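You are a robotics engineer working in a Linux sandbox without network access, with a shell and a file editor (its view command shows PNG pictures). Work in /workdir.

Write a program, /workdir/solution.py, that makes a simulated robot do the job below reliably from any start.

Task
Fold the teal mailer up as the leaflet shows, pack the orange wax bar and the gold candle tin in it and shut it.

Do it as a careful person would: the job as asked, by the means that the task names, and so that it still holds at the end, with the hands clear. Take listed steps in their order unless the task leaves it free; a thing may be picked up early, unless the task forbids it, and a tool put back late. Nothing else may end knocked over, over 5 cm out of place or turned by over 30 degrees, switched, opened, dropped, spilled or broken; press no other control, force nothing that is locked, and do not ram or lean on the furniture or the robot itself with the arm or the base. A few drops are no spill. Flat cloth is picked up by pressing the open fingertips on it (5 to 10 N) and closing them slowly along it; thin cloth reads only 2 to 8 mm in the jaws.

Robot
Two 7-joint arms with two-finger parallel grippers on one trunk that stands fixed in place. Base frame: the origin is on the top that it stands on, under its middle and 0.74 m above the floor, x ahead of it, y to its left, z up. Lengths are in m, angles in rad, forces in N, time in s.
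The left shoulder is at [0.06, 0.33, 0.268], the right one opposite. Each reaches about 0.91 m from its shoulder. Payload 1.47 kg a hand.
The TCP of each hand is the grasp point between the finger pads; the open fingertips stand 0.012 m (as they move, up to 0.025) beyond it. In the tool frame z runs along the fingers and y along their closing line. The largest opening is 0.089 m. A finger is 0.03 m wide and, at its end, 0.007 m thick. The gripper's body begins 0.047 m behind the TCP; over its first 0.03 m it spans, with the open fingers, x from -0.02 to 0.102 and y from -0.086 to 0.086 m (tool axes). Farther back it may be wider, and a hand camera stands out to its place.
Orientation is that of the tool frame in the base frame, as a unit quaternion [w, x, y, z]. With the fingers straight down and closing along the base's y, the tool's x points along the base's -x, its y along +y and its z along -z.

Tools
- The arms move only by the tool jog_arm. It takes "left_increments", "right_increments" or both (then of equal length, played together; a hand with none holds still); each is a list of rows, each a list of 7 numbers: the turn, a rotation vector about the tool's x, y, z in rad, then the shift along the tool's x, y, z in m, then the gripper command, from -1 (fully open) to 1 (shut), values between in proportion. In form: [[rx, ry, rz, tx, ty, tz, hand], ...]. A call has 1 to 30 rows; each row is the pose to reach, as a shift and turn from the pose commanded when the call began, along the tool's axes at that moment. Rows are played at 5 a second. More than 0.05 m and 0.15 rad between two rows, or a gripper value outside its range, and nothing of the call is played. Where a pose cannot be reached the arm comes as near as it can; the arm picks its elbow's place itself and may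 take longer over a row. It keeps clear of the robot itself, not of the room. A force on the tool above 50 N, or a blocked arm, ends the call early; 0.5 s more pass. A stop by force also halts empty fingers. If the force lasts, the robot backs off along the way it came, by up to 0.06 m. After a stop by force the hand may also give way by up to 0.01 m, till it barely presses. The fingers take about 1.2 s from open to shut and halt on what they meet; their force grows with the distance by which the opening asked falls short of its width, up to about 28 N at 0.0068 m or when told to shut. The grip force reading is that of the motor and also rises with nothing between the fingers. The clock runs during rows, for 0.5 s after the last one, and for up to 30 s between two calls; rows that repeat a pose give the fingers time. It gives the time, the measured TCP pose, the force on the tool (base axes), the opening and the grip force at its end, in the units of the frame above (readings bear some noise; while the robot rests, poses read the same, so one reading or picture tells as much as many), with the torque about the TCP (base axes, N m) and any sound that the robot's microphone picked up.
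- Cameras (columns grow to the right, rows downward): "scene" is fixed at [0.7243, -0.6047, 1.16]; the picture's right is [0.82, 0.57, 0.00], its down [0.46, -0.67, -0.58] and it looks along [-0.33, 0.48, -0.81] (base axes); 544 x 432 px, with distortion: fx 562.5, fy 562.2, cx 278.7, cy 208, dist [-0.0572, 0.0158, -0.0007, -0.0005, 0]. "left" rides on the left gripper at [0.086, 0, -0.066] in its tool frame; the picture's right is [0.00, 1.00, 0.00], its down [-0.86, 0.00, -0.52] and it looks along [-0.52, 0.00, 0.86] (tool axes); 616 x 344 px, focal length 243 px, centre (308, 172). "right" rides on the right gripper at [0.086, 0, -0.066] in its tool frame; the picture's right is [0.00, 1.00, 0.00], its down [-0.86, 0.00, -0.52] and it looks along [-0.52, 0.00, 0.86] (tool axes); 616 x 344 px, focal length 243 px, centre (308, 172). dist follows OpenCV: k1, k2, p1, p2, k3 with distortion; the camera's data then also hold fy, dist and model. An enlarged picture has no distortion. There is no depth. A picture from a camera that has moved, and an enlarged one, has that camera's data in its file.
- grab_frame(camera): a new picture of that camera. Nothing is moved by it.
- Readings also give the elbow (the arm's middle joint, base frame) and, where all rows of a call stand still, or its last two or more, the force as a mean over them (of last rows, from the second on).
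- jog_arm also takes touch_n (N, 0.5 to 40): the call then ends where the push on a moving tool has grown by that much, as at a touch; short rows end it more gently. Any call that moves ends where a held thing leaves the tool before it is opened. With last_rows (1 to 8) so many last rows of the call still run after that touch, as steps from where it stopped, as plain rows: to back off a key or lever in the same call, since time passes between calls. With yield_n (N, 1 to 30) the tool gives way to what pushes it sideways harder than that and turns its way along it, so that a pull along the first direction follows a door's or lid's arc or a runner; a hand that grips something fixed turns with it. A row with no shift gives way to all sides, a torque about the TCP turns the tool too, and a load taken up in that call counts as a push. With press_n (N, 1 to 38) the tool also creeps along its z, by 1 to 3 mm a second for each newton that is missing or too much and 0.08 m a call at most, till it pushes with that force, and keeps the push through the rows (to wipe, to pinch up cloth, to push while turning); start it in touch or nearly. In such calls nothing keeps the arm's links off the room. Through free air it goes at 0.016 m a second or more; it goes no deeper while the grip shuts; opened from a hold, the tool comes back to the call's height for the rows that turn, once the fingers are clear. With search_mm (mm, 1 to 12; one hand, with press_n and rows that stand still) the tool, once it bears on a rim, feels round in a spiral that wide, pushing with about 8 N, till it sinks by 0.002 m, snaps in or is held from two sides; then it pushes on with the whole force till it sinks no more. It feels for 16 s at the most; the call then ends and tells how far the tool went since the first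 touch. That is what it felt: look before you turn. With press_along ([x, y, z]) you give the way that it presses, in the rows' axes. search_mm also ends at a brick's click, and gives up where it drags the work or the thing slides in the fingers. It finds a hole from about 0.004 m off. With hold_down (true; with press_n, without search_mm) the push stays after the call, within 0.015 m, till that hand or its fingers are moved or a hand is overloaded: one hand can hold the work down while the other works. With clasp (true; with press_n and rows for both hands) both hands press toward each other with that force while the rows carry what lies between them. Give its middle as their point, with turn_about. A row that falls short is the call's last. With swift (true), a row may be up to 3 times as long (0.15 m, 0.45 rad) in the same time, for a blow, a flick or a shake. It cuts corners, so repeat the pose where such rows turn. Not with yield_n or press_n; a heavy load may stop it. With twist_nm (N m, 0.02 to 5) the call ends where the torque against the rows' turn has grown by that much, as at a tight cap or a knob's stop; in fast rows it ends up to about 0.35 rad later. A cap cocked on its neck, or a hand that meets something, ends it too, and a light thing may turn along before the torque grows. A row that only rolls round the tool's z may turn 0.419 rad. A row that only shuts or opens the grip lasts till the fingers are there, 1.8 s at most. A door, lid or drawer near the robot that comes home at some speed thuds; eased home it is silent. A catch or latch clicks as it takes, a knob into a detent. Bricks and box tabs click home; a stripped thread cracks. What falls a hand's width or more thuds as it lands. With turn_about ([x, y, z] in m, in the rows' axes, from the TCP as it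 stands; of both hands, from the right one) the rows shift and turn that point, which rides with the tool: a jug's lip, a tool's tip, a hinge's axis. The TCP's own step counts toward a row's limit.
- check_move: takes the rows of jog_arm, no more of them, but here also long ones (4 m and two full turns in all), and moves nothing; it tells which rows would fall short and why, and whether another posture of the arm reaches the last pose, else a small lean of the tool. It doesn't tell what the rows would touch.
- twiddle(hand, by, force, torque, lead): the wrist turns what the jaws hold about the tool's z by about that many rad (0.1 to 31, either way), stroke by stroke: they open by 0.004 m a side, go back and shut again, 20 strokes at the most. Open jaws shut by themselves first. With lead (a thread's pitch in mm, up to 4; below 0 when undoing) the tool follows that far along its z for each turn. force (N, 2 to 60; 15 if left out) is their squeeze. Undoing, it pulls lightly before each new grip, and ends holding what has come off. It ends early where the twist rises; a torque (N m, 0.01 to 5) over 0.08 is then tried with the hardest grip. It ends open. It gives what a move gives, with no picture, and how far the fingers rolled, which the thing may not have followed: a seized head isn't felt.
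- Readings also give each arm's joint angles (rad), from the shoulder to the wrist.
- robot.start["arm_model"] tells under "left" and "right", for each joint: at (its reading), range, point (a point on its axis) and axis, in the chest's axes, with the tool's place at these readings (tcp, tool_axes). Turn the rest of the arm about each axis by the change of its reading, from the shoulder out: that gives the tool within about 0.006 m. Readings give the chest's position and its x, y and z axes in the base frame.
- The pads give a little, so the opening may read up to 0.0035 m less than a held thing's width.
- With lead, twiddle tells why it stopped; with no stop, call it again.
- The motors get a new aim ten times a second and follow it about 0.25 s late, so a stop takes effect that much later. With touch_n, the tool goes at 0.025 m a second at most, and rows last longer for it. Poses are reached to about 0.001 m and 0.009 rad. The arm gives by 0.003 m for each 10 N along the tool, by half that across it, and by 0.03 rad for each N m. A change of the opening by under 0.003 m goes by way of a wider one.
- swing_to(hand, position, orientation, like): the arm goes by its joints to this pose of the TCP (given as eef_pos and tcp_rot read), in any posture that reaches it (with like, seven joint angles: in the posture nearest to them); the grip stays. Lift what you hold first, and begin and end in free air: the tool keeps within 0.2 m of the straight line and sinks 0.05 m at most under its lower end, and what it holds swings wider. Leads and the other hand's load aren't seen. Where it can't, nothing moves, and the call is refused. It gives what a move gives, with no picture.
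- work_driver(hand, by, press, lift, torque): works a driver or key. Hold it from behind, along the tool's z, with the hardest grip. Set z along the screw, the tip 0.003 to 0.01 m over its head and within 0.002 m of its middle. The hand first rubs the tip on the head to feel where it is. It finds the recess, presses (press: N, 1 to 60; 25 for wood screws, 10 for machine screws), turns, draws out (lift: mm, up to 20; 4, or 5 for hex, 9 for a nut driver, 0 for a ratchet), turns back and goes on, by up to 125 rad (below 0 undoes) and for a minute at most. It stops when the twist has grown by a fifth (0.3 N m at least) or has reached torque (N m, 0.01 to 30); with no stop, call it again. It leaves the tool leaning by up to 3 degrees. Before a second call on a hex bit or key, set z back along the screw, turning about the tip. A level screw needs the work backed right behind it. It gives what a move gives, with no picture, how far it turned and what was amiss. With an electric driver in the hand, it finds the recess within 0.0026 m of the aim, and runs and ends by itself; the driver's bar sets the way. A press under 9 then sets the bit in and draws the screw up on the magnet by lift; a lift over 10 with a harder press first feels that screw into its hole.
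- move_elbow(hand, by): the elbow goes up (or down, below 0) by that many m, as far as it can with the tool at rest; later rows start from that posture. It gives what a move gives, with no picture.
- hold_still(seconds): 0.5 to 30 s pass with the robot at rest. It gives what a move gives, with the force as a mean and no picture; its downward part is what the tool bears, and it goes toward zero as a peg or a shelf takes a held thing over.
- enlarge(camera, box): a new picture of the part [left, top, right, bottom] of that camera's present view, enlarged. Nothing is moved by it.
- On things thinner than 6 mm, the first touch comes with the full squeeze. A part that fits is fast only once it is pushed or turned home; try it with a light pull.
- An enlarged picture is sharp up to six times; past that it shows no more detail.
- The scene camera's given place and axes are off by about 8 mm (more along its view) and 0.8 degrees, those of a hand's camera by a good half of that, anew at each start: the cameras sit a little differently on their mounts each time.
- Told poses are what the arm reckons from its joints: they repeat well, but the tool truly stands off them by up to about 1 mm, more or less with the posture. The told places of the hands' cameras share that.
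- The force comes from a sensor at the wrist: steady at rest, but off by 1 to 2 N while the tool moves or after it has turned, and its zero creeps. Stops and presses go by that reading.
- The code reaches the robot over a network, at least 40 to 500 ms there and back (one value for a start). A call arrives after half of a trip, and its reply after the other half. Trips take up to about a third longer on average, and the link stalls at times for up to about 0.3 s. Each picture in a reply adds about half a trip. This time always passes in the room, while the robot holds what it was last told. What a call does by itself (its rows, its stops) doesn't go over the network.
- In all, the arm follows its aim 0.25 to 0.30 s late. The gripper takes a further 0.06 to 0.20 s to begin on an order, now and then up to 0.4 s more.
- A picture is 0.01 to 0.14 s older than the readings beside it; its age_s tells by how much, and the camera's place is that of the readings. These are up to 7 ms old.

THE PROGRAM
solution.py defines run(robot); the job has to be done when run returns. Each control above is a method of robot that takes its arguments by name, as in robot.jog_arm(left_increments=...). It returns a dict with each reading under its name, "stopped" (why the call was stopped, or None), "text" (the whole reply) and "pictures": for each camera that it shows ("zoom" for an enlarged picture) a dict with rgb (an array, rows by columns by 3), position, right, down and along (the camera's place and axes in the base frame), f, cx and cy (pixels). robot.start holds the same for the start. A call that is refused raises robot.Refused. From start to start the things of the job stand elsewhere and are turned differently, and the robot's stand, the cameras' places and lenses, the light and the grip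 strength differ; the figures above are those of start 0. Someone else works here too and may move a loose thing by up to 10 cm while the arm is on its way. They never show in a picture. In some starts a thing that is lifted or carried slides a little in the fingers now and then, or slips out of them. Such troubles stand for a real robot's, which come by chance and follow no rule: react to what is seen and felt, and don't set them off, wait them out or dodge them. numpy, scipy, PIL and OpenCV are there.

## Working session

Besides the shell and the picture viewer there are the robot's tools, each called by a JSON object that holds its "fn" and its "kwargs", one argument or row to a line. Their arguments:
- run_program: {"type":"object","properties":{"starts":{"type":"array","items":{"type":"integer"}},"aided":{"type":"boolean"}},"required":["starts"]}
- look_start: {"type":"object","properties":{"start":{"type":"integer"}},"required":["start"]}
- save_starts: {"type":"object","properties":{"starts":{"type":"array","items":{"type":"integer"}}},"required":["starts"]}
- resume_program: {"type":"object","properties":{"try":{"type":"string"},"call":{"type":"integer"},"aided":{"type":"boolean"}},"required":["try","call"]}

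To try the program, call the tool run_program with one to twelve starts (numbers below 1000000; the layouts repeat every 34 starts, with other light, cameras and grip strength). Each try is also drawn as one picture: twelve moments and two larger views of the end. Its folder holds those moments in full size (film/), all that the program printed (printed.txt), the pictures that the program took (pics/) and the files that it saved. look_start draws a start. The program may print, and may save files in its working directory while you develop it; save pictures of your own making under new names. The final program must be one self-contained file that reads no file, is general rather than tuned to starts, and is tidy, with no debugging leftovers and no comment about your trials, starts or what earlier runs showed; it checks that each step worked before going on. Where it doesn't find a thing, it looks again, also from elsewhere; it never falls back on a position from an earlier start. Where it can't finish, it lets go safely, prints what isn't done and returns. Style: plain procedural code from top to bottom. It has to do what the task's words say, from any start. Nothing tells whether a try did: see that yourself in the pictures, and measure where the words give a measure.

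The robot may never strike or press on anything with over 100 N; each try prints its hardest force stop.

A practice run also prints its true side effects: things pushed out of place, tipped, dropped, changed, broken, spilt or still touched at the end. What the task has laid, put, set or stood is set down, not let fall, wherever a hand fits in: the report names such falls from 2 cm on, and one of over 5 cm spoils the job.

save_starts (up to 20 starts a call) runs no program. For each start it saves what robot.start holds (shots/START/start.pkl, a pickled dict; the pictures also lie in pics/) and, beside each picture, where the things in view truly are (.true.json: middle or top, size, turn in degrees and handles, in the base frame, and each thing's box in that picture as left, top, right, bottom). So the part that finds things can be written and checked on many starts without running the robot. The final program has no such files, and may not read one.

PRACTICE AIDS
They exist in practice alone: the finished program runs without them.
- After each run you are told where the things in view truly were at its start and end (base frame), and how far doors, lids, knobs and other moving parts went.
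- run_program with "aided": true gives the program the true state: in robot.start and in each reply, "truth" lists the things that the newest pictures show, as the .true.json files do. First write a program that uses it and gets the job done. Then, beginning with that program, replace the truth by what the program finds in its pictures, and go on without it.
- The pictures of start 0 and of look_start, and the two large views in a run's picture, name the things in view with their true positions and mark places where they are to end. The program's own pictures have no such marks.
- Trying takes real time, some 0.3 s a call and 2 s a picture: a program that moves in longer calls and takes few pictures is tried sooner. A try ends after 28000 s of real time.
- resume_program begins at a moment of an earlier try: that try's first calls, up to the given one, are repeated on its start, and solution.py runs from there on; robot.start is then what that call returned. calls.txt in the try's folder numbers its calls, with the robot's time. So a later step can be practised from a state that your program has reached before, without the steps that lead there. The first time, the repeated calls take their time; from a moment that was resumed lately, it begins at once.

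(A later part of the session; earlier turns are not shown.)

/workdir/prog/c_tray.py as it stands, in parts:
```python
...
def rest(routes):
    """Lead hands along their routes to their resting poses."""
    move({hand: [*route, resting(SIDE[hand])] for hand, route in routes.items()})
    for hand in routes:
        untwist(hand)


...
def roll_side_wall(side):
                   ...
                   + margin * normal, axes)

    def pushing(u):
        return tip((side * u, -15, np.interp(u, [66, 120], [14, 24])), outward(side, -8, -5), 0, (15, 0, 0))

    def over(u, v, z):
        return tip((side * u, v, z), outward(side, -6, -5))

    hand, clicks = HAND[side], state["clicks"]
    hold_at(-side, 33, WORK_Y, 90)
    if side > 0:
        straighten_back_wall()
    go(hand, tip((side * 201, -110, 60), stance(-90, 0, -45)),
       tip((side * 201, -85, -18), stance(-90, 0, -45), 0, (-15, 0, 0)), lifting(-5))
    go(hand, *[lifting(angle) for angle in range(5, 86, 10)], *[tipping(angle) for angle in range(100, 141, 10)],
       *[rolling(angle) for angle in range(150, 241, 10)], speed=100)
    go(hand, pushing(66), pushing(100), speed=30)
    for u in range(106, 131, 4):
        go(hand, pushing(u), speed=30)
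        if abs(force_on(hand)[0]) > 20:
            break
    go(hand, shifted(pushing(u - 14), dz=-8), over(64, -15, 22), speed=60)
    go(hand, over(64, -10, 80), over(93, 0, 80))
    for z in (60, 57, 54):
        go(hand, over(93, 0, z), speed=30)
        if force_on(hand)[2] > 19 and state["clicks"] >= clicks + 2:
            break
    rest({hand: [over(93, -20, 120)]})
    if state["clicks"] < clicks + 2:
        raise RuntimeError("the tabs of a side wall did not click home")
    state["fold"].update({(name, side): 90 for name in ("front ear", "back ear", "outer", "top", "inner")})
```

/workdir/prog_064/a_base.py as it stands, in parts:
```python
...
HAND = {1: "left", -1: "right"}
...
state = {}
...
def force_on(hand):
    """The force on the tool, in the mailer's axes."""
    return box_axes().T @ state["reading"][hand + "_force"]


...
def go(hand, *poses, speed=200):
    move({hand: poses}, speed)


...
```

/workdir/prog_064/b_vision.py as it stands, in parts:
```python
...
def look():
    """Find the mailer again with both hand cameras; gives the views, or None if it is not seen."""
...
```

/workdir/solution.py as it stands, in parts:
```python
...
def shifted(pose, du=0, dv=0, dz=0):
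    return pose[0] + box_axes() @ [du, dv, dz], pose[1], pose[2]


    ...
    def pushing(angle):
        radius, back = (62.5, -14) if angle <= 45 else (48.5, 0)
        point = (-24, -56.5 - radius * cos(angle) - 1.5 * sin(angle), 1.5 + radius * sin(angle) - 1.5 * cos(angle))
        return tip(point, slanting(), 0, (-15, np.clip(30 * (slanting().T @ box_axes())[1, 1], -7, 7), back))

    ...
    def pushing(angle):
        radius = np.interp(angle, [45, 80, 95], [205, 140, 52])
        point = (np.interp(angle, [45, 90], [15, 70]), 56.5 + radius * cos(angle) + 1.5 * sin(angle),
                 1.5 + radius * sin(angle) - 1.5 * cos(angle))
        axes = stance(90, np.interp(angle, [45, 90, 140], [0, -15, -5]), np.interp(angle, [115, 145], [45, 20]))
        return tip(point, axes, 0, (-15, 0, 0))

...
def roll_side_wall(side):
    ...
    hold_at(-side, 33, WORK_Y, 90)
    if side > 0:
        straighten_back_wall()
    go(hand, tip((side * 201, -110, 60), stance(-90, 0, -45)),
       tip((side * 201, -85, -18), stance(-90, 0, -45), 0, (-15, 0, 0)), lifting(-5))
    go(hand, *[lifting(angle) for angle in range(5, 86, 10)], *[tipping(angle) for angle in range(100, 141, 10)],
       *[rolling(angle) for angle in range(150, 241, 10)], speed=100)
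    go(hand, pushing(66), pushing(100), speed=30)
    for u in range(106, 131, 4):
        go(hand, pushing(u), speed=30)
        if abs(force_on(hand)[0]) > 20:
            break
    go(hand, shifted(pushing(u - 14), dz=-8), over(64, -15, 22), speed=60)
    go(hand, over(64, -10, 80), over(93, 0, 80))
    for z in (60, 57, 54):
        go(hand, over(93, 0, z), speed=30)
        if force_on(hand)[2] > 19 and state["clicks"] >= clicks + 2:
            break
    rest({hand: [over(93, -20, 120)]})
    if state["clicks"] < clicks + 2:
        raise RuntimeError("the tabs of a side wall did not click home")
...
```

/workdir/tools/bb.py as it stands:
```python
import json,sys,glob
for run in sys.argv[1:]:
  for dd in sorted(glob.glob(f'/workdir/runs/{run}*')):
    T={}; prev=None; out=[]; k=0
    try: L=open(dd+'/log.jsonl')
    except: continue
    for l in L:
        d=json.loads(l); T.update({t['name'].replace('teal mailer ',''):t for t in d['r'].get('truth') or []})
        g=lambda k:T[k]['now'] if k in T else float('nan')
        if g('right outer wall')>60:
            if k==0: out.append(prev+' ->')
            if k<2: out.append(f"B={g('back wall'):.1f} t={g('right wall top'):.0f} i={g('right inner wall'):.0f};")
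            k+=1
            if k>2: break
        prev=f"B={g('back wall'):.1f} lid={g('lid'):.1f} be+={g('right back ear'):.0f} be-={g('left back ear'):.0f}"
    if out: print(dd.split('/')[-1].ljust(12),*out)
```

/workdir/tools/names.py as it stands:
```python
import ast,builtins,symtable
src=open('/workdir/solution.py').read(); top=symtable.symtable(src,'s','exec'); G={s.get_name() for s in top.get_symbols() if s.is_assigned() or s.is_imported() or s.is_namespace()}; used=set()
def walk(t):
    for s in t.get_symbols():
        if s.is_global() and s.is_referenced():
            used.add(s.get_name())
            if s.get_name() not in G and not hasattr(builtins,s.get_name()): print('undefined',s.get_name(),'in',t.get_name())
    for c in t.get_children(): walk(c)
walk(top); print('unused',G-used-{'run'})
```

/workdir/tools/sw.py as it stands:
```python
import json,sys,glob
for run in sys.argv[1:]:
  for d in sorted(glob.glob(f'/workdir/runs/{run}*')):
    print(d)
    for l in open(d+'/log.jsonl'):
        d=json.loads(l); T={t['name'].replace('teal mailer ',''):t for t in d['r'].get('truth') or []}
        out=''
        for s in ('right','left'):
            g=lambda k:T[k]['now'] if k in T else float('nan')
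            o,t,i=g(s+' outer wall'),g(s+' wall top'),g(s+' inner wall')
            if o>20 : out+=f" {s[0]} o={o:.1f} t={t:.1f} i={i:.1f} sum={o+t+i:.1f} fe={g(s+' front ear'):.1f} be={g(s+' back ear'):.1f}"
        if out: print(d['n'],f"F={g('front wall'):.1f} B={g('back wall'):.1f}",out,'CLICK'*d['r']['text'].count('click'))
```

```bash
cd /workdir && tools/f 065 | cut -c1-220; python tools/bb.py 065
```

```text
16:19:24
#### 065_start27 == END call 329 t-=92 t+=92 lid=91 w-=89 w+=92 tk=88  strokes 5 
#### 065_start30 == END call 325 t-=92 t+=93 lid=91 w-=91 w+=89 tk=88  strokes 6 
#### 065_start31 == END call 339 t-=90 t+=89 lid=91 w-=89 w+=89 tk=88  strokes 7 
#### 065_start32 == END call 305 t-=93 t+=92 lid=91 w-=89 w+=90 tk=88  strokes 2 
235   see wax bar (3,) (337 -201 0) true(334 -195 12 1)
235   see candle tin (3,) (335 -130 39) true(332 -128 13 168)
238 442s set_right L g43.9 | M(335 -160 2 91 0) bar(334 -200 12 0 0) tin(333 -130 13 -12 0) 
239 443s set_right L g43.9 | bar(326 -192 17 0 2) 
240 444s feel_to L g43.9 | bar(327 -192 12 0 2) tin(333 -128 13 -12 0) !!['STOP stopped in row 2 (left hand): the force on the tool changed by as much']
241 446s set_right L | bar(327 -192 12 0 0) tin(332 -123 13 -11 0) 
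#### 065_start39 == END call 314 t-=93 t+=92 lid=91 w-=89 w+=90 tk=88  strokes 4 
#### 065_start44 == END call 324 t-=92 t+=93 lid=91 w-=90 w+=90 tk=88  strokes 4 
#### 065_start45 == END call 342 t-=92 t+=92 lid=91 w-=91 w+=90 tk=88  strokes 6 
244   see wax bar (3,) (240 -194 4) true(237 -190 12 4)
244   see candle tin (3,) None true(5 158 10 178)
247 472s set_right L g43.7 | bar(237 -193 12 3 0) 
248 473s set_right L g43.7 | bar(232 -189 19 0 1) 
#### 065_start46 == END call 311 t-=93 t+=92 lid=91 w-=89 w+=89 tk=88  strokes 4 
#### 065_start50 == END call 357 t-=82 t+=93 lid=91 w-=91 w+=89 tk=88  strokes 5 
#### 065_start54 == END call 325 t-=92 t+=92 lid=91 w-=89 w+=89 tk=88  strokes 5 
#### 065_start55 == END call 320 t-=93 t+=93 lid=91 w-=90 w+=89 tk=88  strokes 5 
#### 065_start60 == END call 302 t-=93 t+=92 lid=91 w-=89 w+=91 tk=88  strokes 3 
065_start27  B=87.7 lid=4.3 be+=88 be-=82 -> B=86.8 t=82 i=9; B=86.8 t=98 i=47;
065_start30  B=88.0 lid=4.0 be+=89 be-=82 -> B=86.6 t=82 i=9; B=86.3 t=98 i=48;
065_start31  B=85.4 lid=4.2 be+=92 be-=83 -> B=84.0 t=80 i=9; B=84.3 t=91 i=56;
065_start32  B=86.7 lid=4.0 be+=88 be-=83 -> B=85.4 t=80 i=9; B=85.7 t=98 i=49;
065_start39  B=87.8 lid=4.6 be+=90 be-=81 -> B=86.9 t=82 i=9; B=86.9 t=98 i=50;
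065_start44  B=87.0 lid=4.9 be+=89 be-=83 -> B=86.1 t=82 i=9; B=86.1 t=99 i=47;
065_start45  B=86.8 lid=4.9 be+=86 be-=79 -> B=85.8 t=80 i=9; B=86.0 t=99 i=49;
065_start46  B=88.4 lid=4.2 be+=91 be-=80 -> B=87.1 t=81 i=9; B=87.0 t=98 i=49;
065_start50  B=85.7 lid=4.2 be+=88 be-=83 -> B=84.9 t=83 i=9; B=85.2 t=95 i=53;
065_start54  B=87.0 lid=4.5 be+=88 be-=81 -> B=86.2 t=81 i=9; B=86.2 t=98 i=47;
065_start55  B=87.1 lid=3.6 be+=90 be-=82 -> B=85.9 t=82 i=9; B=86.0 t=98 i=48;
065_start60  B=86.0 lid=3.5 be+=90 be-=81 -> B=85.2 t=79 i=9; B=85.7 t=98 i=48;
```

```bash
cd /workdir && sed -n '/^== 6/,/^== 7/p' runs/065_start50/say.txt | cut -c1-170; grep -n " t-=" runs/065_start50/say.txt | cut -c1-120 | tail -8; python tools/sw.py 065_start50 | awk '$0~/ l o/' | head -14 | sed 's/ r o=.* l o/ l o/'
```

```text
== 6 roll_side_wall call 173 edge 353.0 F=90 B=85 fe-=86 fe+=90 be-=82 be+=90 o+=90 t+=93 i+=86 lid=4 tk=3 M(320 -120 2 90 0) bar(237 280 9 -28 0) tin(297 180 10 146 0)
174 321s let_go R |  
175 324s let_go R | tk=1 
176 325s approach L |  
178   fit 0.76 (320.3 -121.9 89.6) d(1 12 -1) err(0.3 -1.9 -0.4) lid=5 back=84
179 327s approach L |  
181   fit 0.74 (320.2 -120.3 89.7) d(-0 2 0) err(0.2 -0.3 -0.3) front=93 lid=5 back=84
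182 329s hold_front L |  
183 331s hold_front L g2.7 |  
184 332s slide_to L g2.7 R | M(320 -135 2 90 0) 
186   fit 0.81 (321.2 -134.7 89.5) d(1 0 -1) err(1.2 0.3 -0.5) lid=4 back=84
187 336s roll_side_wa R |  
188 343s roll_side_wa R | fe-=90 be-=90 o-=90 t-=81 i-=9 
189 345s roll_side_wa R | t-=98 i-=50 
190 348s roll_side_wa Fl(-13 2 -3) R e(5 -2 2) Fr(12 -0 2) | t-=70 i-=107 M(319 -143 3 91 1) 
191 349s roll_side_wa Fl(-14 1 -3) R e(5 -2 2) Fr(14 -0 1) | i-=109 M(320 -145 3 91 1) 
192 350s roll_side_wa Fl(-17 1 -2) R e(7 -3 3) Fr(17 -0 1) | t-=72 M(320 -148 4 91 1) 
193 350s roll_side_wa Fl(-18 1 -3) R e(8 -3 3) Fr(19 -1 1) | M(320 -151 4 91 2) 
194 351s roll_side_wa Fl(-19 1 -2) R e(8 -3 3) Fr(19 -1 0) | i-=108 M(319 -155 5 91 2) 
195 352s roll_side_wa Fl(-19 1 -1) R e(8 -3 3) Fr(19 -0 1) | M(320 -159 5 92 2) 
196 353s roll_side_wa Fl(-19 1 -2) R e(8 -3 3) Fr(19 -1 1) | t-=73 M(320 -163 5 91 2) 
197 354s roll_side_wa Fl(-21 1 -3) R e(8 -3 2) Fr(22 -1 1) | M(319 -166 5 91 2) 
198 356s roll_side_wa R | t-=77 i-=102 M(320 -152 2 90 0) 
199 357s roll_side_wa R |  
200 359s roll_side_wa R | t-=82 i-=98 !!['click, click']
201 359s roll_side_wa R |  
202 360s roll_side_wa R |  
203 362s roll_side_wa R |  
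204 364s roll_side_wa swing_to right |  
== 7 pack_goods call 204 edge 353.0 F=89 B=86 fe-=90 fe+=90 be-=90 be+=90 o-=90 t-=82 i-=98 o+=90 t+=93 i+=86 lid=3 M(319 -152 2 90 0) bar(237 280 9 -28 0) tin(297 180 10
185:198 356s roll_side_wa R | t-=77 i-=102 M(320 -152 2 90 0) 
187:200 359s roll_side_wa R | t-=82 i-=98 !!['click, click']
192:== 7 pack_goods call 204 edge 353.0 F=89 B=86 fe-=90 fe+=90 be-=90 be+=90 o-=90 t-=82 i-=98 o+=90 t+=93 i+=86 lid=3 
286:== 8 fold_wing call 296 edge 353.0 F=89 B=86 fe-=90 fe+=90 be-=90 be+=90 o-=90 t-=82 i-=98 o+=90 t+=93 i+=86 lid=3 M
312:== 9 fold_wing call 322 edge 353.0 F=90 B=86 fe-=90 fe+=90 be-=90 be+=90 o-=90 t-=82 i-=98 o+=90 t+=93 i+=86 lid=3 w
325:== 10 fold_flap call 335 edge 353.0 F=90 B=86 fe-=90 fe+=90 be-=90 be+=90 o-=90 t-=82 i-=98 o+=90 t+=93 i+=86 lid=3 
337:== 11 shut_lid call 346 edge 353.0 F=90 B=85 fe-=90 fe+=90 be-=90 be+=90 o-=90 t-=82 i-=98 o+=90 t+=93 i+=86 lid=3 w
348:== END call 357 F=89 B=85 fe-=90 fe+=90 be-=90 be+=90 o-=90 t-=82 i-=98 o+=90 t+=93 i+=87 lid=91 w-=91 w+=89 tk=88 M
188 F=89.4 B=nan  l o=89.6 t=80.6 i=9.2 sum=179.4 fe=89.5 be=89.5 
189 F=89.5 B=85.5  l o=90.3 t=97.7 i=49.8 sum=237.8 fe=89.8 be=89.8 
190 F=89.3 B=85.6  l o=89.7 t=69.5 i=106.6 sum=265.8 fe=89.5 be=89.5 
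191 F=89.3 B=85.6  l o=89.9 t=70.9 i=109.2 sum=270.0 fe=89.5 be=89.5 
192 F=89.3 B=85.6  l o=89.9 t=71.6 i=108.5 sum=270.0 fe=89.5 be=89.5 
193 F=89.2 B=85.6  l o=89.9 t=72.1 i=108.0 sum=270.0 fe=89.5 be=89.5 
194 F=89.2 B=85.6  l o=89.9 t=72.5 i=107.6 sum=270.0 fe=89.5 be=89.5 
195 F=89.1 B=85.6  l o=89.8 t=72.9 i=107.2 sum=269.9 fe=89.5 be=89.5 
196 F=89.1 B=85.6  l o=89.8 t=73.3 i=106.8 sum=269.9 fe=89.5 be=89.5 
197 F=89.1 B=85.6  l o=89.8 t=73.8 i=106.4 sum=270.0 fe=89.5 be=89.5 
198 F=89.1 B=85.6  l o=89.7 t=77.1 i=102.1 sum=268.9 fe=89.5 be=89.5 
199 F=89.2 B=nan  l o=89.7 t=77.1 i=102.1 sum=268.9 fe=89.5 be=89.5 
200 F=89.2 B=nan  l o=89.6 t=81.6 i=97.7 sum=268.9 fe=89.5 be=89.5 CLICKCLICK
201 F=89.2 B=nan  l o=89.6 t=81.6 i=97.7 sum=268.9 fe=89.5 be=89.5 
```

```bash
cd /workdir && cat > tools/push.py <<'E'
import json,sys,glob,numpy as np
rows=[]
for run in sys.argv[1:]:
  for dd in sorted(glob.glob(f'/workdir/runs/{run}*')):
    seq={'right':[],'left':[]}
    try: L=open(dd+'/log.jsonl')
    except: continue
    for l in L:
        d=json.loads(l); T={t['name'].replace('teal mailer ',''):t for t in d['r'].get('truth') or []}
        for s,h in (('right','left'),('left','right')):
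            g=lambda k:T[k]['now'] if k in T else float('nan')
            o,t,i=g(s+' outer wall'),g(s+' wall top'),g(s+' inner wall')
            if o>80 and t<76 and i>85 and h+'_force' in d['r'] and abs(d['r'][h+'_force'][1])>5: seq[s].append((abs(d['r'][h+'_force'][1]),o+t+i))
    for s,v in seq.items():
        if v:
            nf=[f for f,a in v if a<269.3]; fl=[f for f,a in v if a>=269.3]
            rows.append((s,max(nf or [0]),min(fl or [99]),len(nf),len(v)))
for s in ('right','left'):
    r=np.array([x[1:] for x in rows if x[0]==s]); print(s,len(r),'max force not flush',np.sort(r[:,0])[-8:].round(1),'first flush',np.sort(r[:,1])[-8:].round(1),'steps not flush',np.bincount(r[:,2].astype(int)),'steps',np.bincount(r[:,3].astype(int)))
E
python tools/push.py 05 06
```

```text
right 44 max force not flush [11.6 11.7 11.8 11.9 11.9 12.2 12.8 13. ] first flush [12.4 12.9 13.3 13.4 13.5 13.8 14.5 16.6] steps not flush [19 25] steps [ 0  0  0  4 17 21  1  1]
left 41 max force not flush [12.6 12.7 12.9 12.9 13.  13.  13.2 13.6] first flush [14.1 14.1 14.2 14.4 14.5 14.9 15.1 16.1] steps not flush [10 30  1] steps [ 0  0  0  2 21 15  0  0  3]
```

```bash
cd /workdir && python - <<'E'
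import sys; sys.path.insert(0,'tools'); from ed import *
rep('''    hand, clicks = HAND[side], state["clicks"]
''','''    def press_top():
        go(hand, over(93, 0, 80))
        for z in (60, 57, 54):
            go(hand, over(93, 0, z), speed=30)
            home = force_on(hand)[2] > 18 and state["clicks"] >= clicks + 2
            if home:
                break
        rest({hand: [over(93, -20, 120)]})
        return home

    hand, clicks = HAND[side], state["clicks"]
''')
rep('''    go(hand, over(64, -10, 80), over(93, 0, 80))
    for z in (60, 57, 54):
        go(hand, over(93, 0, z), speed=30)
        if force_on(hand)[2] > 19 and state["clicks"] >= clicks + 2:
            break
    rest({hand: [over(93, -20, 120)]})
    if state["clicks"] < clicks + 2:
        raise RuntimeError("the tabs of a side wall did not click home")
    state["fold"].update({(name, side): 90 for name in ("front ear", "back ear", "outer", "top", "inner")})
''','''    go(hand, over(64, -10, 80))
    unrolled = dict(state["fold"])
    state["fold"].update({(name, side): 90 for name in ("front ear", "back ear", "outer", "top", "inner")})
    if not press_top() and look() is not None:
        go(hand, over(93, -20, 120))
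        press_top()
    if state["clicks"] < clicks + 2:
        state["fold"] = unrolled
        raise RuntimeError("the tabs of a side wall did not click home")
''')
E
sed -n 210,298p prog/b_vision.py; tools/mk 7 065_start50 6
```

```text
    """Find the mailer again with both hand cameras; gives the views, or None if it is not seen."""
    views = [take_view(hand) for hand in SIDE]
    fits = [fit_outline(views, state["box"], False)]
    if fits[0][0] < 0.7:
        fits.append(fit_outline(views, search_mailer(views, 100, 40), False))
    share, box, fold, _ = max(fits, key=lambda fit: fit[0])
    if share < 0.4:
        return None
    state["box"] = box
    state["fold"].update({name: angle for name, angle in fold.items() if name in ("back", "lid")})
    return views


def crease_angle(views, name, candidates):
    """The candidate angle of a crease that suits the views best; the first one wins a near tie."""
    scores = [overlap(views, state["box"], folded_panels({**state["fold"], name: angle}))
              for angle in candidates]
    scores[0] += 6
    return candidates[int(np.argmax(scores))]


def find_table_edge(views):
    """The x at which the pale table top ends in front of the work place, or None."""
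    xs, ys = np.arange(200.0, 600), np.arange(WORK_Y - 150.0, WORK_Y + 200, 5)
    grid = np.array([(x, y, 0) for y in ys for x in xs])
    found = []
    for view in views:
        pixels = to_pixels(view, camera_of(view), grid).reshape(len(ys), len(xs), 2)
        blue = np.where((view["teal"] > 0) | view["hidden"], np.nan, view["rgb"][..., 2])
        profile = sample(blue, pixels)
        drop = np.nan_to_num(profile[:, :-6] - profile[:, 6:])
        found += list(xs[drop.argmax(1) + 3][drop.max(1) > 0.2 * state["white"][view["hand"]][2]])
    found = np.array(found)
    agreeing = max((found[np.abs(found - x) < 5] for x in found), key=len, default=[])
    return float(np.median(agreeing)) if len(agreeing) >= 20 else None


# ---------------------------------------------------------------- seeing the goods

GOODS = {
    "wax bar": {"rim": np.array([(45, 21), (-45, 21), (-45, -21), (45, -21)]),
                "height": 17, "width": 42, "coloured": (0.8, 2), "slot": -35},
    "candle tin": {"rim": np.array([(27 * cos(a), 27 * sin(a)) for a in range(0, 360, 15)]),
                   "height": 20, "width": 54, "coloured": (0.15, 0.85), "slot": 32}}


def see_good(view, name, foot=0, held=False):
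    """(x, y, heading) of a good whose underside is at about the height `foot`, or None.

    It is known by its outline and by the share of it that is warm in colour: the tin has a pale label.
    """
    def likeness(numbers):
        x, y, heading, nearer, tilt = numbers
        corners = solid @ (turn(box_axes()[:, 0], tilt) @ turn(UP, heading)).T + middle_at(x, y, nearer)
        model = cv2.convexHull(to_pixels(view, camera, corners).astype(np.float32))
        shared = cv2.intersectConvexConvex(model, hull)[0]
        return shared / (cv2.contourArea(model) + cv2.contourArea(hull) - shared) - doubt

    def middle_at(x, y, nearer):
        middle = np.array([x, y, foot + good["height"] / 2])
        return middle + nearer * unit(camera[0] - middle)

    good, camera = GOODS[name], camera_of(view)
    solid = np.array([(*point, z * good["height"]) for point in good["rim"] for z in (-0.5, 0.5)])
    grid = np.indices(view["warmth"].shape)[::-1].reshape(2, -1).T
    spots = to_plane(view, grid, foot + good["height"] / 2)[:, :2].reshape(*view["warmth"].shape, 2)
    allowed = ((spots > [-90, -470]) & (spots < [state["edge"] + 5 + 40 * held, 470])).all(2)
    allowed &= (np.linalg.norm(spots - camera[0][:2], axis=2) < 470) & ~view["hidden"]
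    if held:
        allowed &= np.linalg.norm(spots - state[view["hand"]][0][:2], axis=2) < 110
    best, top = None, 0.75
    for level in (0.11, 0.19, 0.3, 0.46):
        mask = allowed & (view["warmth"] > level)
        labels = ndimage.label(cv2.dilate(mask.astype(np.uint8), np.ones((3, 3), np.uint8)))[0] * mask
        for label in np.flatnonzero(np.bincount(labels.ravel())[1:] > 80) + 1:
            patch = labels == label
            centre, radius = cv2.minEnclosingCircle(spots[patch].astype(np.float32))
            if not 20 < radius < 90 or np.percentile(view["warmth"][patch], 97) < 0.36:
                continue
            hull = cv2.convexHull(grid[patch.ravel()].astype(np.float32))
            coloured = patch.sum() / (cv2.contourArea(hull) + cv2.arcLength(hull, True) / 2)
            doubt = 0 if good["coloured"][0] < coloured < good["coloured"][1] else 0.14
            start = max((np.r_[centre, heading, 0, 0] for heading in range(0, 180, 20)), key=likeness)
            (x, y, heading, nearer, _), score = climb(likeness, start, [4, 4, 8, 6 * held, 5 * held], 4)
            if score > top:
                best, top = np.r_[middle_at(x, y, nearer)[:2], heading], score
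    return best

resume at call 173
```

{"fn": "resume_program", "kwargs": {
  "try": "065_start50",
  "call": 173,
  "aided": true
}}

```text
start 50: the program ran to its end; ended at 361 s after 29 calls; force stops 0; side effects: post box front is still touched; picture: runs/066_start50/film.png
truly, at the start (base frame, m): teal mailer middle [0.179, -0.06, 0.002], turned 65.0 degrees; teal mailer inside top [0.175, -0.059, 0.003], turned 65.0 degrees; gold candle tin middle [0.297, 0.18, 0.01], turned 146.0 degrees; teal mailer right front ear middle [0.308, 0.012, 0.002], turned to -0.0 degrees (shut 90.0, open 0.0); teal mailer front wall middle [0.259, -0.097, 0.002], turned to 0.0 degrees (shut 90.0, open 0.0); teal mailer right outer wall middle [0.234, 0.057, 0.002], turned to -0.0 degrees (shut 90.0, open 0.0); teal mailer right wall top middle [0.249, 0.089, 0.002], turned to 0.0 degrees (shut 90.0, open 0.0); teal mailer right inner wall middle [0.263, 0.12, 0.002], turned to 0.0 degrees (shut 90.0, open 0.0); teal mailer left front ear middle [0.207, -0.206, 0.002], turned to -0.0 degrees (shut 90.0, open 0.0); teal mailer right back ear middle [0.151, 0.085, 0.002], turned to 0.0 degrees (shut 90.0, open 0.0); teal mailer left outer wall middle [0.124, -0.178, 0.002], turned to 0.0 degrees (shut 90.0, open 0.0); teal mailer back wall middle [0.099, -0.023, 0.002], turned to -0.0 degrees (shut 90.0, open 0.0)
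truly, at the end (base frame, m): teal mailer middle [0.319, -0.145, 0.002], turned 90.0 degrees; orange wax bar middle [0.237, 0.28, 0.009], turned -28.0 degrees; teal mailer inside top [0.315, -0.145, 0.003], turned 90.0 degrees; gold candle tin middle [0.297, 0.18, 0.01], turned 146.0 degrees; teal mailer right inner wall middle [0.319, -0.054, 0.033], turned to 86.4 degrees (shut 90.0, open 0.0); teal mailer right wall top middle [0.319, -0.05, 0.064], turned to 92.9 degrees (shut 90.0, open 0.0); teal mailer right outer wall middle [0.319, -0.047, 0.033], turned to 89.6 degrees (shut 90.0, open 0.0); teal mailer front wall middle [0.376, -0.145, 0.033], turned to 89.7 degrees (shut 90.0, open 0.0); teal mailer right back ear middle [0.286, -0.05, 0.034], turned to 89.5 degrees (shut 90.0, open 0.0); teal mailer back wall middle [0.26, -0.145, 0.033], turned to 85.6 degrees (shut 90.0, open 0.0); teal mailer right lid wing middle [0.258, -0.035, 0.12], turned to 1.2 degrees (shut 90.0, open 0.0); teal mailer left wall top middle [0.319, -0.24, 0.064], turned to 92.9 degrees (shut 90.0, open 0.0); teal mailer lid middle [0.257, -0.145, 0.119], turned to 3.4 degrees (shut 90.0, open 0.0); teal mailer left lid wing middle [0.257, -0.255, 0.12], turned to 0.0 degrees (shut 90.0, open 0.0); teal mailer left front ear middle [0.351, -0.24, 0.032], turned to 89.5 degrees (shut 90.0, open 0.0); teal mailer left inner wall middle [0.319, -0.236, 0.033], turned to 86.4 degrees (shut 90.0, open 0.0)
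truly, parts that move: teal mailer right front ear turns from 90 (shut) to 0 (open) degrees: -0 at the start, -21 to 149.1 on the way, 89.5 at the end; teal mailer front wall turns from 90 (shut) to 0 (open) degrees: 0 at the start, 0 to 144.2 on the way, 89.7 at the end; teal mailer right outer wall turns from 90 (shut) to 0 (open) degrees: -0 at the start, -0.1 to 90.4 on the way, 89.6 at the end; teal mailer right wall top turns from 90 (shut) to 0 (open) degrees: 0 at the start, 0 to 95.4 on the way, 92.9 at the end; teal mailer right inner wall turns from 90 (shut) to 0 (open) degrees: 0 at the start, 0 to 109.6 on the way, 86.4 at the end; teal mailer left front ear turns from 90 (shut) to 0 (open) degrees: -0 at the start, -21 to 149.1 on the way, 89.5 at the end; teal mailer right back ear turns from 90 (shut) to 0 (open) degrees: 0 at the start, -28 to 153.8 on the way, 89.5 at the end; teal mailer left outer wall turns from 90 (shut) to 0 (open) degrees: 0 at the start, -0.1 to 90 on the way, 89.8 at the end
```

```bash
cd /workdir && tail -n 18 runs/066_start50/say.txt | cut -c1-150
```

```text
186   fit 0.76 (321.0 -134.1 89.5) d(1 1 -0) err(2.0 -0.1 -0.5) lid=2 back=85
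187 336s roll_side_wa R |  
188 343s roll_side_wa R | fe-=90 be-=89 o-=89 t-=81 i-=9 
189 345s roll_side_wa R | t-=98 i-=49 
190 348s roll_side_wa Fl(-12 1 -2) R e(5 -2 2) Fr(12 -1 2) | t-=72 i-=103 M(318 -144 3 91 1) 
191 349s roll_side_wa Fl(-13 1 -2) R e(5 -2 2) Fr(14 -0 1) | i-=109 
192 350s roll_side_wa Fl(-16 1 -3) R e(7 -3 3) Fr(16 -1 1) | M(319 -147 4 91 1) 
193 350s roll_side_wa Fl(-19 1 -3) R e(8 -3 3) Fr(19 -1 1) | M(319 -150 4 91 1) 
194 351s roll_side_wa Fl(-19 1 -2) R e(7 -3 3) Fr(19 -1 1) | i-=107 M(318 -155 5 91 2) 
195 352s roll_side_wa Fl(-21 1 -3) R e(7 -3 3) Fr(21 -1 1) | t-=73 M(319 -159 5 91 2) 
196 354s roll_side_wa R | t-=78 i-=101 M(320 -145 2 90 0) 
197 355s roll_side_wa R |  
198 356s press_top R |  
199 357s press_top R e(1 -0 5) Fr(-0 4 12) | t-=86 i-=93 !!['click, click']
200 358s press_top R e(1 -1 7) Fr(0 8 19) | t-=94 i-=86 
201 360s press_top R |  
202 361s press_top swing_to right |  
== END call 202 F=90 B=86 fe-=90 fe+=90 be-=90 be+=90 o-=90 t-=93 i-=86 o+=90 t+=93 i+=86 lid=3 M(319 -145 2 90 0) bar(237 280 9 -28 0) tin(297 180 10
```

```bash
cd /workdir && python - <<'E'
import sys; sys.path.insert(0,'tools'); from ed import *
rep('''    for u in range(106, 131, 4):
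        go(hand, pushing(u), speed=30)
        if abs(force_on(hand)[0]) > 20:
            break
    go(hand, shifted(pushing(u - 14), dz=-8)''','''    for u in range(106, 123, 4):
        go(hand, pushing(u), speed=30)
        if abs(force_on(hand)[0]) > 17:
            break
    go(hand, shifted(pushing(u - 12), dz=-8)''')
E
tools/mk final; python tools/names.py; wc -l solution.py; tail -c 200 solution.py | cat -A | tail -4; rm -rf prog_067; cp -r prog prog_067; cp solution.py final_067.py
```

```text
unused set()
1322 solution.py
        if not try_step(*step):$
            print("Not done:", "; ".join(title for title, *_ in STEPS[number:]))$
            return$
    print("The mailer is folded, packed and shut.")$
```

{"fn": "run_program", "kwargs": {
  "starts": [101,102,103,104,105,106,108,109,110,111]
}}

```text
start 101: the program ran to its end; ended at 577 s after 327 calls; force stops 0; side effects: none; picture: runs/067_start101/film.png
truly, at the start (base frame, m): teal mailer middle [0.192, -0.084, 0.002], turned 90.0 degrees; orange wax bar middle [0.051, 0.125, 0.009], turned 146.0 degrees; teal mailer inside top [0.188, -0.083, 0.003], turned 90.0 degrees; gold candle tin middle [0.226, 0.35, 0.01], turned -33.0 degrees; teal mailer front wall middle [0.28, -0.084, 0.002], turned to 0.0 degrees (shut 90.0, open 0.0); teal mailer right front ear middle [0.28, 0.036, 0.002], turned to -0.0 degrees (shut 90.0, open 0.0); teal mailer left front ear middle [0.278, -0.204, 0.002], turned to -0.0 degrees (shut 90.0, open 0.0); teal mailer right outer wall middle [0.193, 0.046, 0.002], turned to -0.0 degrees (shut 90.0, open 0.0); teal mailer right wall top middle [0.193, 0.081, 0.002], turned to 0.0 degrees (shut 90.0, open 0.0); teal mailer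 left outer wall middle [0.191, -0.214, 0.002], turned to 0.0 degrees (shut 90.0, open 0.0); teal mailer right inner wall middle [0.193, 0.116, 0.002], turned to 0.0 degrees (shut 90.0, open 0.0); teal mailer left wall top middle [0.191, -0.248, 0.002], turned to 0.0 degrees (shut 90.0, open 0.0); teal mailer back wall middle [0.104, -0.083, 0.002], turned to -0.0 degrees (shut 90.0, open 0.0); teal mailer right back ear middle [0.106, 0.037, 0.002], turned to 0.0 degrees (shut 90.0, open 0.0); teal mailer left inner wall middle [0.191, -0.283, 0.002], turned to 0.0 degrees (shut 90.0, open 0.0); teal mailer left back ear middle [0.105, -0.203, 0.002], turned to 0.0 degrees (shut 90.0, open 0.0)
truly, at the end (base frame, m): teal mailer right wall top middle [0.299, 0.06, 0.064], turned to 91.7 degrees (shut 90.0, open 0.0); teal mailer left wall top middle [0.296, -0.131, 0.064], turned to 92.5 degrees (shut 90.0, open 0.0); teal mailer right outer wall middle [0.299, 0.063, 0.033], turned to 89.6 degrees (shut 90.0, open 0.0); teal mailer right lid wing middle [0.298, 0.052, 0.039], turned to 89.0 degrees (shut 90.0, open 0.0); teal mailer left outer wall middle [0.296, -0.134, 0.033], turned to 89.6 degrees (shut 90.0, open 0.0); teal mailer left lid wing middle [0.295, -0.123, 0.039], turned to 89.3 degrees (shut 90.0, open 0.0); teal mailer right inner wall middle [0.299, 0.056, 0.033], turned to 87.6 degrees (shut 90.0, open 0.0); teal mailer left inner wall middle [0.296, -0.127, 0.033], turned to 86.8 degrees (shut 90.0, open 0.0); teal mailer lid middle [0.297, -0.036, 0.062], turned to 91.2 degrees (shut 90.0, open 0.0); teal mailer front wall middle [0.354, -0.037, 0.033], turned to 89.1 degrees (shut 90.0, open 0.0); teal mailer tuck flap middle [0.351,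 -0.036, 0.032], turned to 88.4 degrees (shut 90.0, open 0.0); teal mailer back wall middle [0.242, -0.035, 0.033], turned to 91.2 degrees (shut 90.0, open 0.0); thumb nut middle [0.243, -0.465, 0.008], turned -90.0 degrees; vent pipe middle [0.158, -0.472, 0.039], turned -90.0 degrees; pipe rack middle [0.158, -0.5, 0.01], turned 90.0 degrees; vent pipe middle [0.158, -0.528, 0.039], turned -90.0 degrees
truly, parts that move: teal mailer front wall turns from 90 (shut) to 0 (open) degrees: 0 at the start, 0 to 138.8 on the way, 89.1 at the end; teal mailer right front ear turns from 90 (shut) to 0 (open) degrees: -0 at the start, -8 to 149.7 on the way, 89.5 at the end; teal mailer left front ear turns from 90 (shut) to 0 (open) degrees: -0 at the start, -8 to 148.2 on the way, 89.5 at the end; teal mailer right outer wall turns from 90 (shut) to 0 (open) degrees: -0 at the start, -0.1 to 90.4 on the way, 89.6 at the end; teal mailer right wall top turns from 90 (shut) to 0 (open) degrees: 0 at the start, 0 to 98 on the way, 91.7 at the end; teal mailer left outer wall turns from 90 (shut) to 0 (open) degrees: 0 at the start, -0.1 to 90.4 on the way, 89.6 at the end; teal mailer right inner wall turns from 90 (shut) to 0 (open) degrees: 0 at the start, 0 to 109.7 on the way, 87.6 at the end; teal mailer left wall top turns from 90 (shut) to 0 (open) degrees: 0 at the start, 0 to 98.9 on the way, 92.5 at the end
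The mailer is folded, packed and shut.

start 102: the program ran to its end; ended at 524 s after 309 calls; force stops 0; side effects: none; picture: runs/067_start102/film.png
truly, at the start (base frame, m): teal mailer middle [0.24, -0.115, 0.002], turned 91.0 degrees; teal mailer inside top [0.236, -0.115, 0.003], turned 91.0 degrees; gold candle tin middle [0.314, 0.165, 0.01], turned 108.0 degrees; teal mailer left front ear middle [0.328, -0.233, 0.002], turned to -0.0 degrees (shut 90.0, open 0.0); teal mailer right front ear middle [0.324, 0.007, 0.002], turned to -0.0 degrees (shut 90.0, open 0.0); teal mailer left inner wall middle [0.243, -0.314, 0.002], turned to 0.0 degrees (shut 90.0, open 0.0); teal mailer left wall top middle [0.242, -0.279, 0.002], turned to 0.0 degrees (shut 90.0, open 0.0); teal mailer front wall middle [0.327, -0.113, 0.002], turned to 0.0 degrees (shut 90.0, open 0.0); teal mailer left outer wall middle [0.242, -0.245, 0.002], turned to 0.0 degrees (shut 90.0, open 0.0); teal mailer right inner wall middle [0.236, 0.084, 0.002], turned to 0.0 degrees (shut 90.0, open 0.0); thumb nut middle [0.293, -0.515, 0.008], turned -90.0 degrees; vent pipe middle [0.208, -0.522, 0.039], turned -90.0 degrees; teal mailer left back ear middle [0.155, -0.236, 0.002], turned to 0.0 degrees (shut 90.0, open 0.0); pipe rack middle [0.208, -0.55, 0.01], turned 90.0 degrees; vent pipe middle [0.208, -0.578, 0.039], turned -90.0 degrees
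truly, at the end (base frame, m): teal mailer right wall top middle [0.345, 0.057, 0.064], turned to 92.5 degrees (shut 90.0, open 0.0); teal mailer left wall top middle [0.341, -0.133, 0.064], turned to 92.4 degrees (shut 90.0, open 0.0); teal mailer right outer wall middle [0.345, 0.061, 0.033], turned to 89.6 degrees (shut 90.0, open 0.0); teal mailer right lid wing middle [0.344, 0.049, 0.039], turned to 89.3 degrees (shut 90.0, open 0.0); teal mailer left outer wall middle [0.341, -0.136, 0.033], turned to 89.6 degrees (shut 90.0, open 0.0); teal mailer left lid wing middle [0.341, -0.125, 0.039], turned to 89.2 degrees (shut 90.0, open 0.0); teal mailer right inner wall middle [0.345, 0.053, 0.033], turned to 86.9 degrees (shut 90.0, open 0.0); teal mailer left inner wall middle [0.341, -0.129, 0.033], turned to 86.9 degrees (shut 90.0, open 0.0); teal mailer lid middle [0.343, -0.038, 0.062], turned to 91.2 degrees (shut 90.0, open 0.0); teal mailer front wall middle [0.4, -0.039, 0.033], turned to 89.1 degrees (shut 90.0, open 0.0); teal mailer back wall middle [0.287, -0.037, 0.033], turned to 91.2 degrees (shut 90.0, open 0.0); thumb nut middle [0.293, -0.515, 0.008], turned -90.0 degrees; vent pipe middle [0.208, -0.522, 0.039], turned -90.0 degrees; pipe rack middle [0.208, -0.55, 0.01], turned 90.0 degrees; vent pipe middle [0.208, -0.578, 0.039], turned -90.0 degrees
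truly, parts that move: teal mailer left front ear turns from 90 (shut) to 0 (open) degrees: -0 at the start, -10.6 to 148.8 on the way, 89.5 at the end; teal mailer right front ear turns from 90 (shut) to 0 (open) degrees: -0 at the start, -10.6 to 148.8 on the way, 89.5 at the end; teal mailer left inner wall turns from 90 (shut) to 0 (open) degrees: 0 at the start, 0 to 109 on the way, 86.9 at the end; teal mailer left wall top turns from 90 (shut) to 0 (open) degrees: 0 at the start, 0 to 97.6 on the way, 92.4 at the end; teal mailer front wall turns from 90 (shut) to 0 (open) degrees: 0 at the start, 0 to 140 on the way, 89.1 at the end; teal mailer left outer wall turns from 90 (shut) to 0 (open) degrees: 0 at the start, 0 to 90.4 on the way, 89.6 at the end; teal mailer right inner wall turns from 90 (shut) to 0 (open) degrees: 0 at the start, 0 to 109.5 on the way, 86.9 at the end; teal mailer left back ear turns from 90 (shut) to 0 (open) degrees: 0 at the start, -27.4 to 144.9 on the way, 89.5 at the end
The mailer is folded, packed and shut.

start 103: the program ran to its end; ended at 643 s after 336 calls; force stops 0; side effects: none; picture: runs/067_start103/film.png
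truly, at the start (base frame, m): teal mailer middle [0.181, -0.077, 0.002], turned 122.0 degrees; orange wax bar middle [0.212, 0.272, 0.009], turned -130.0 degrees; teal mailer inside top [0.178, -0.079, 0.003], turned 122.0 degrees; gold candle tin middle [0.284, 0.117, 0.01], turned -51.0 degrees; teal mailer left front ear middle [0.318, -0.132, 0.002], turned to -0.0 degrees (shut 90.0, open 0.0); teal mailer front wall middle [0.255, -0.03, 0.002], turned to 0.0 degrees (shut 90.0, open 0.0); teal mailer left outer wall middle [0.25, -0.187, 0.002], turned to 0.0 degrees (shut 90.0, open 0.0); teal mailer left wall top middle [0.269, -0.216, 0.002], turned to 0.0 degrees (shut 90.0, open 0.0); teal mailer left inner wall middle [0.287, -0.245, 0.002], turned to 0.0 degrees (shut 90.0, open 0.0); teal mailer left back ear middle [0.172, -0.224, 0.002], turned to 0.0 degrees (shut 90.0, open 0.0); teal mailer right front ear middle [0.19, 0.071, 0.002], turned to -0.0 degrees (shut 90.0, open 0.0); teal mailer back wall middle [0.106, -0.124, 0.002], turned to -0.0 degrees (shut 90.0, open 0.0); teal mailer right outer wall middle [0.112, 0.033, 0.002], turned to -0.0 degrees (shut 90.0, open 0.0); teal mailer left lid wing middle [0.092, -0.263, 0.002], turned to 0.0 degrees (shut 90.0, open 0.0); teal mailer right wall top middle [0.093, 0.063, 0.002], turned to 0.0 degrees (shut 90.0, open 0.0)
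truly, at the end (base frame, m): teal mailer right wall top middle [0.356, 0.059, 0.064], turned to 92.6 degrees (shut 90.0, open 0.0); teal mailer left wall top middle [0.346, -0.131, 0.064], turned to 92.8 degrees (shut 90.0, open 0.0); teal mailer right outer wall middle [0.356, 0.062, 0.033], turned to 89.6 degrees (shut 90.0, open 0.0); teal mailer right lid wing middle [0.354, 0.051, 0.039], turned to 90.0 degrees (shut 90.0, open 0.0); teal mailer right inner wall middle [0.356, 0.055, 0.033], turned to 86.8 degrees (shut 90.0, open 0.0); teal mailer left outer wall middle [0.346, -0.135, 0.033], turned to 89.6 degrees (shut 90.0, open 0.0); teal mailer left lid wing middle [0.346, -0.124, 0.039], turned to 89.0 degrees (shut 90.0, open 0.0); teal mailer left inner wall middle [0.347, -0.128, 0.033], turned to 86.6 degrees (shut 90.0, open 0.0); teal mailer lid middle [0.351, -0.036, 0.062], turned to 91.2 degrees (shut 90.0, open 0.0); teal mailer front wall middle [0.408, -0.039, 0.033], turned to 89.1 degrees (shut 90.0, open 0.0); teal mailer tuck flap middle [0.405, -0.039, 0.032], turned to 88.4 degrees (shut 90.0, open 0.0); teal mailer back wall middle [0.295, -0.034, 0.033], turned to 91.2 degrees (shut 90.0, open 0.0); thumb nut middle [0.293, -0.515, 0.008], turned -90.0 degrees; vent pipe middle [0.208, -0.522, 0.039], turned -90.0 degrees; pipe rack middle [0.208, -0.55, 0.01], turned 90.0 degrees; vent pipe middle [0.208, -0.578, 0.039], turned -90.0 degrees
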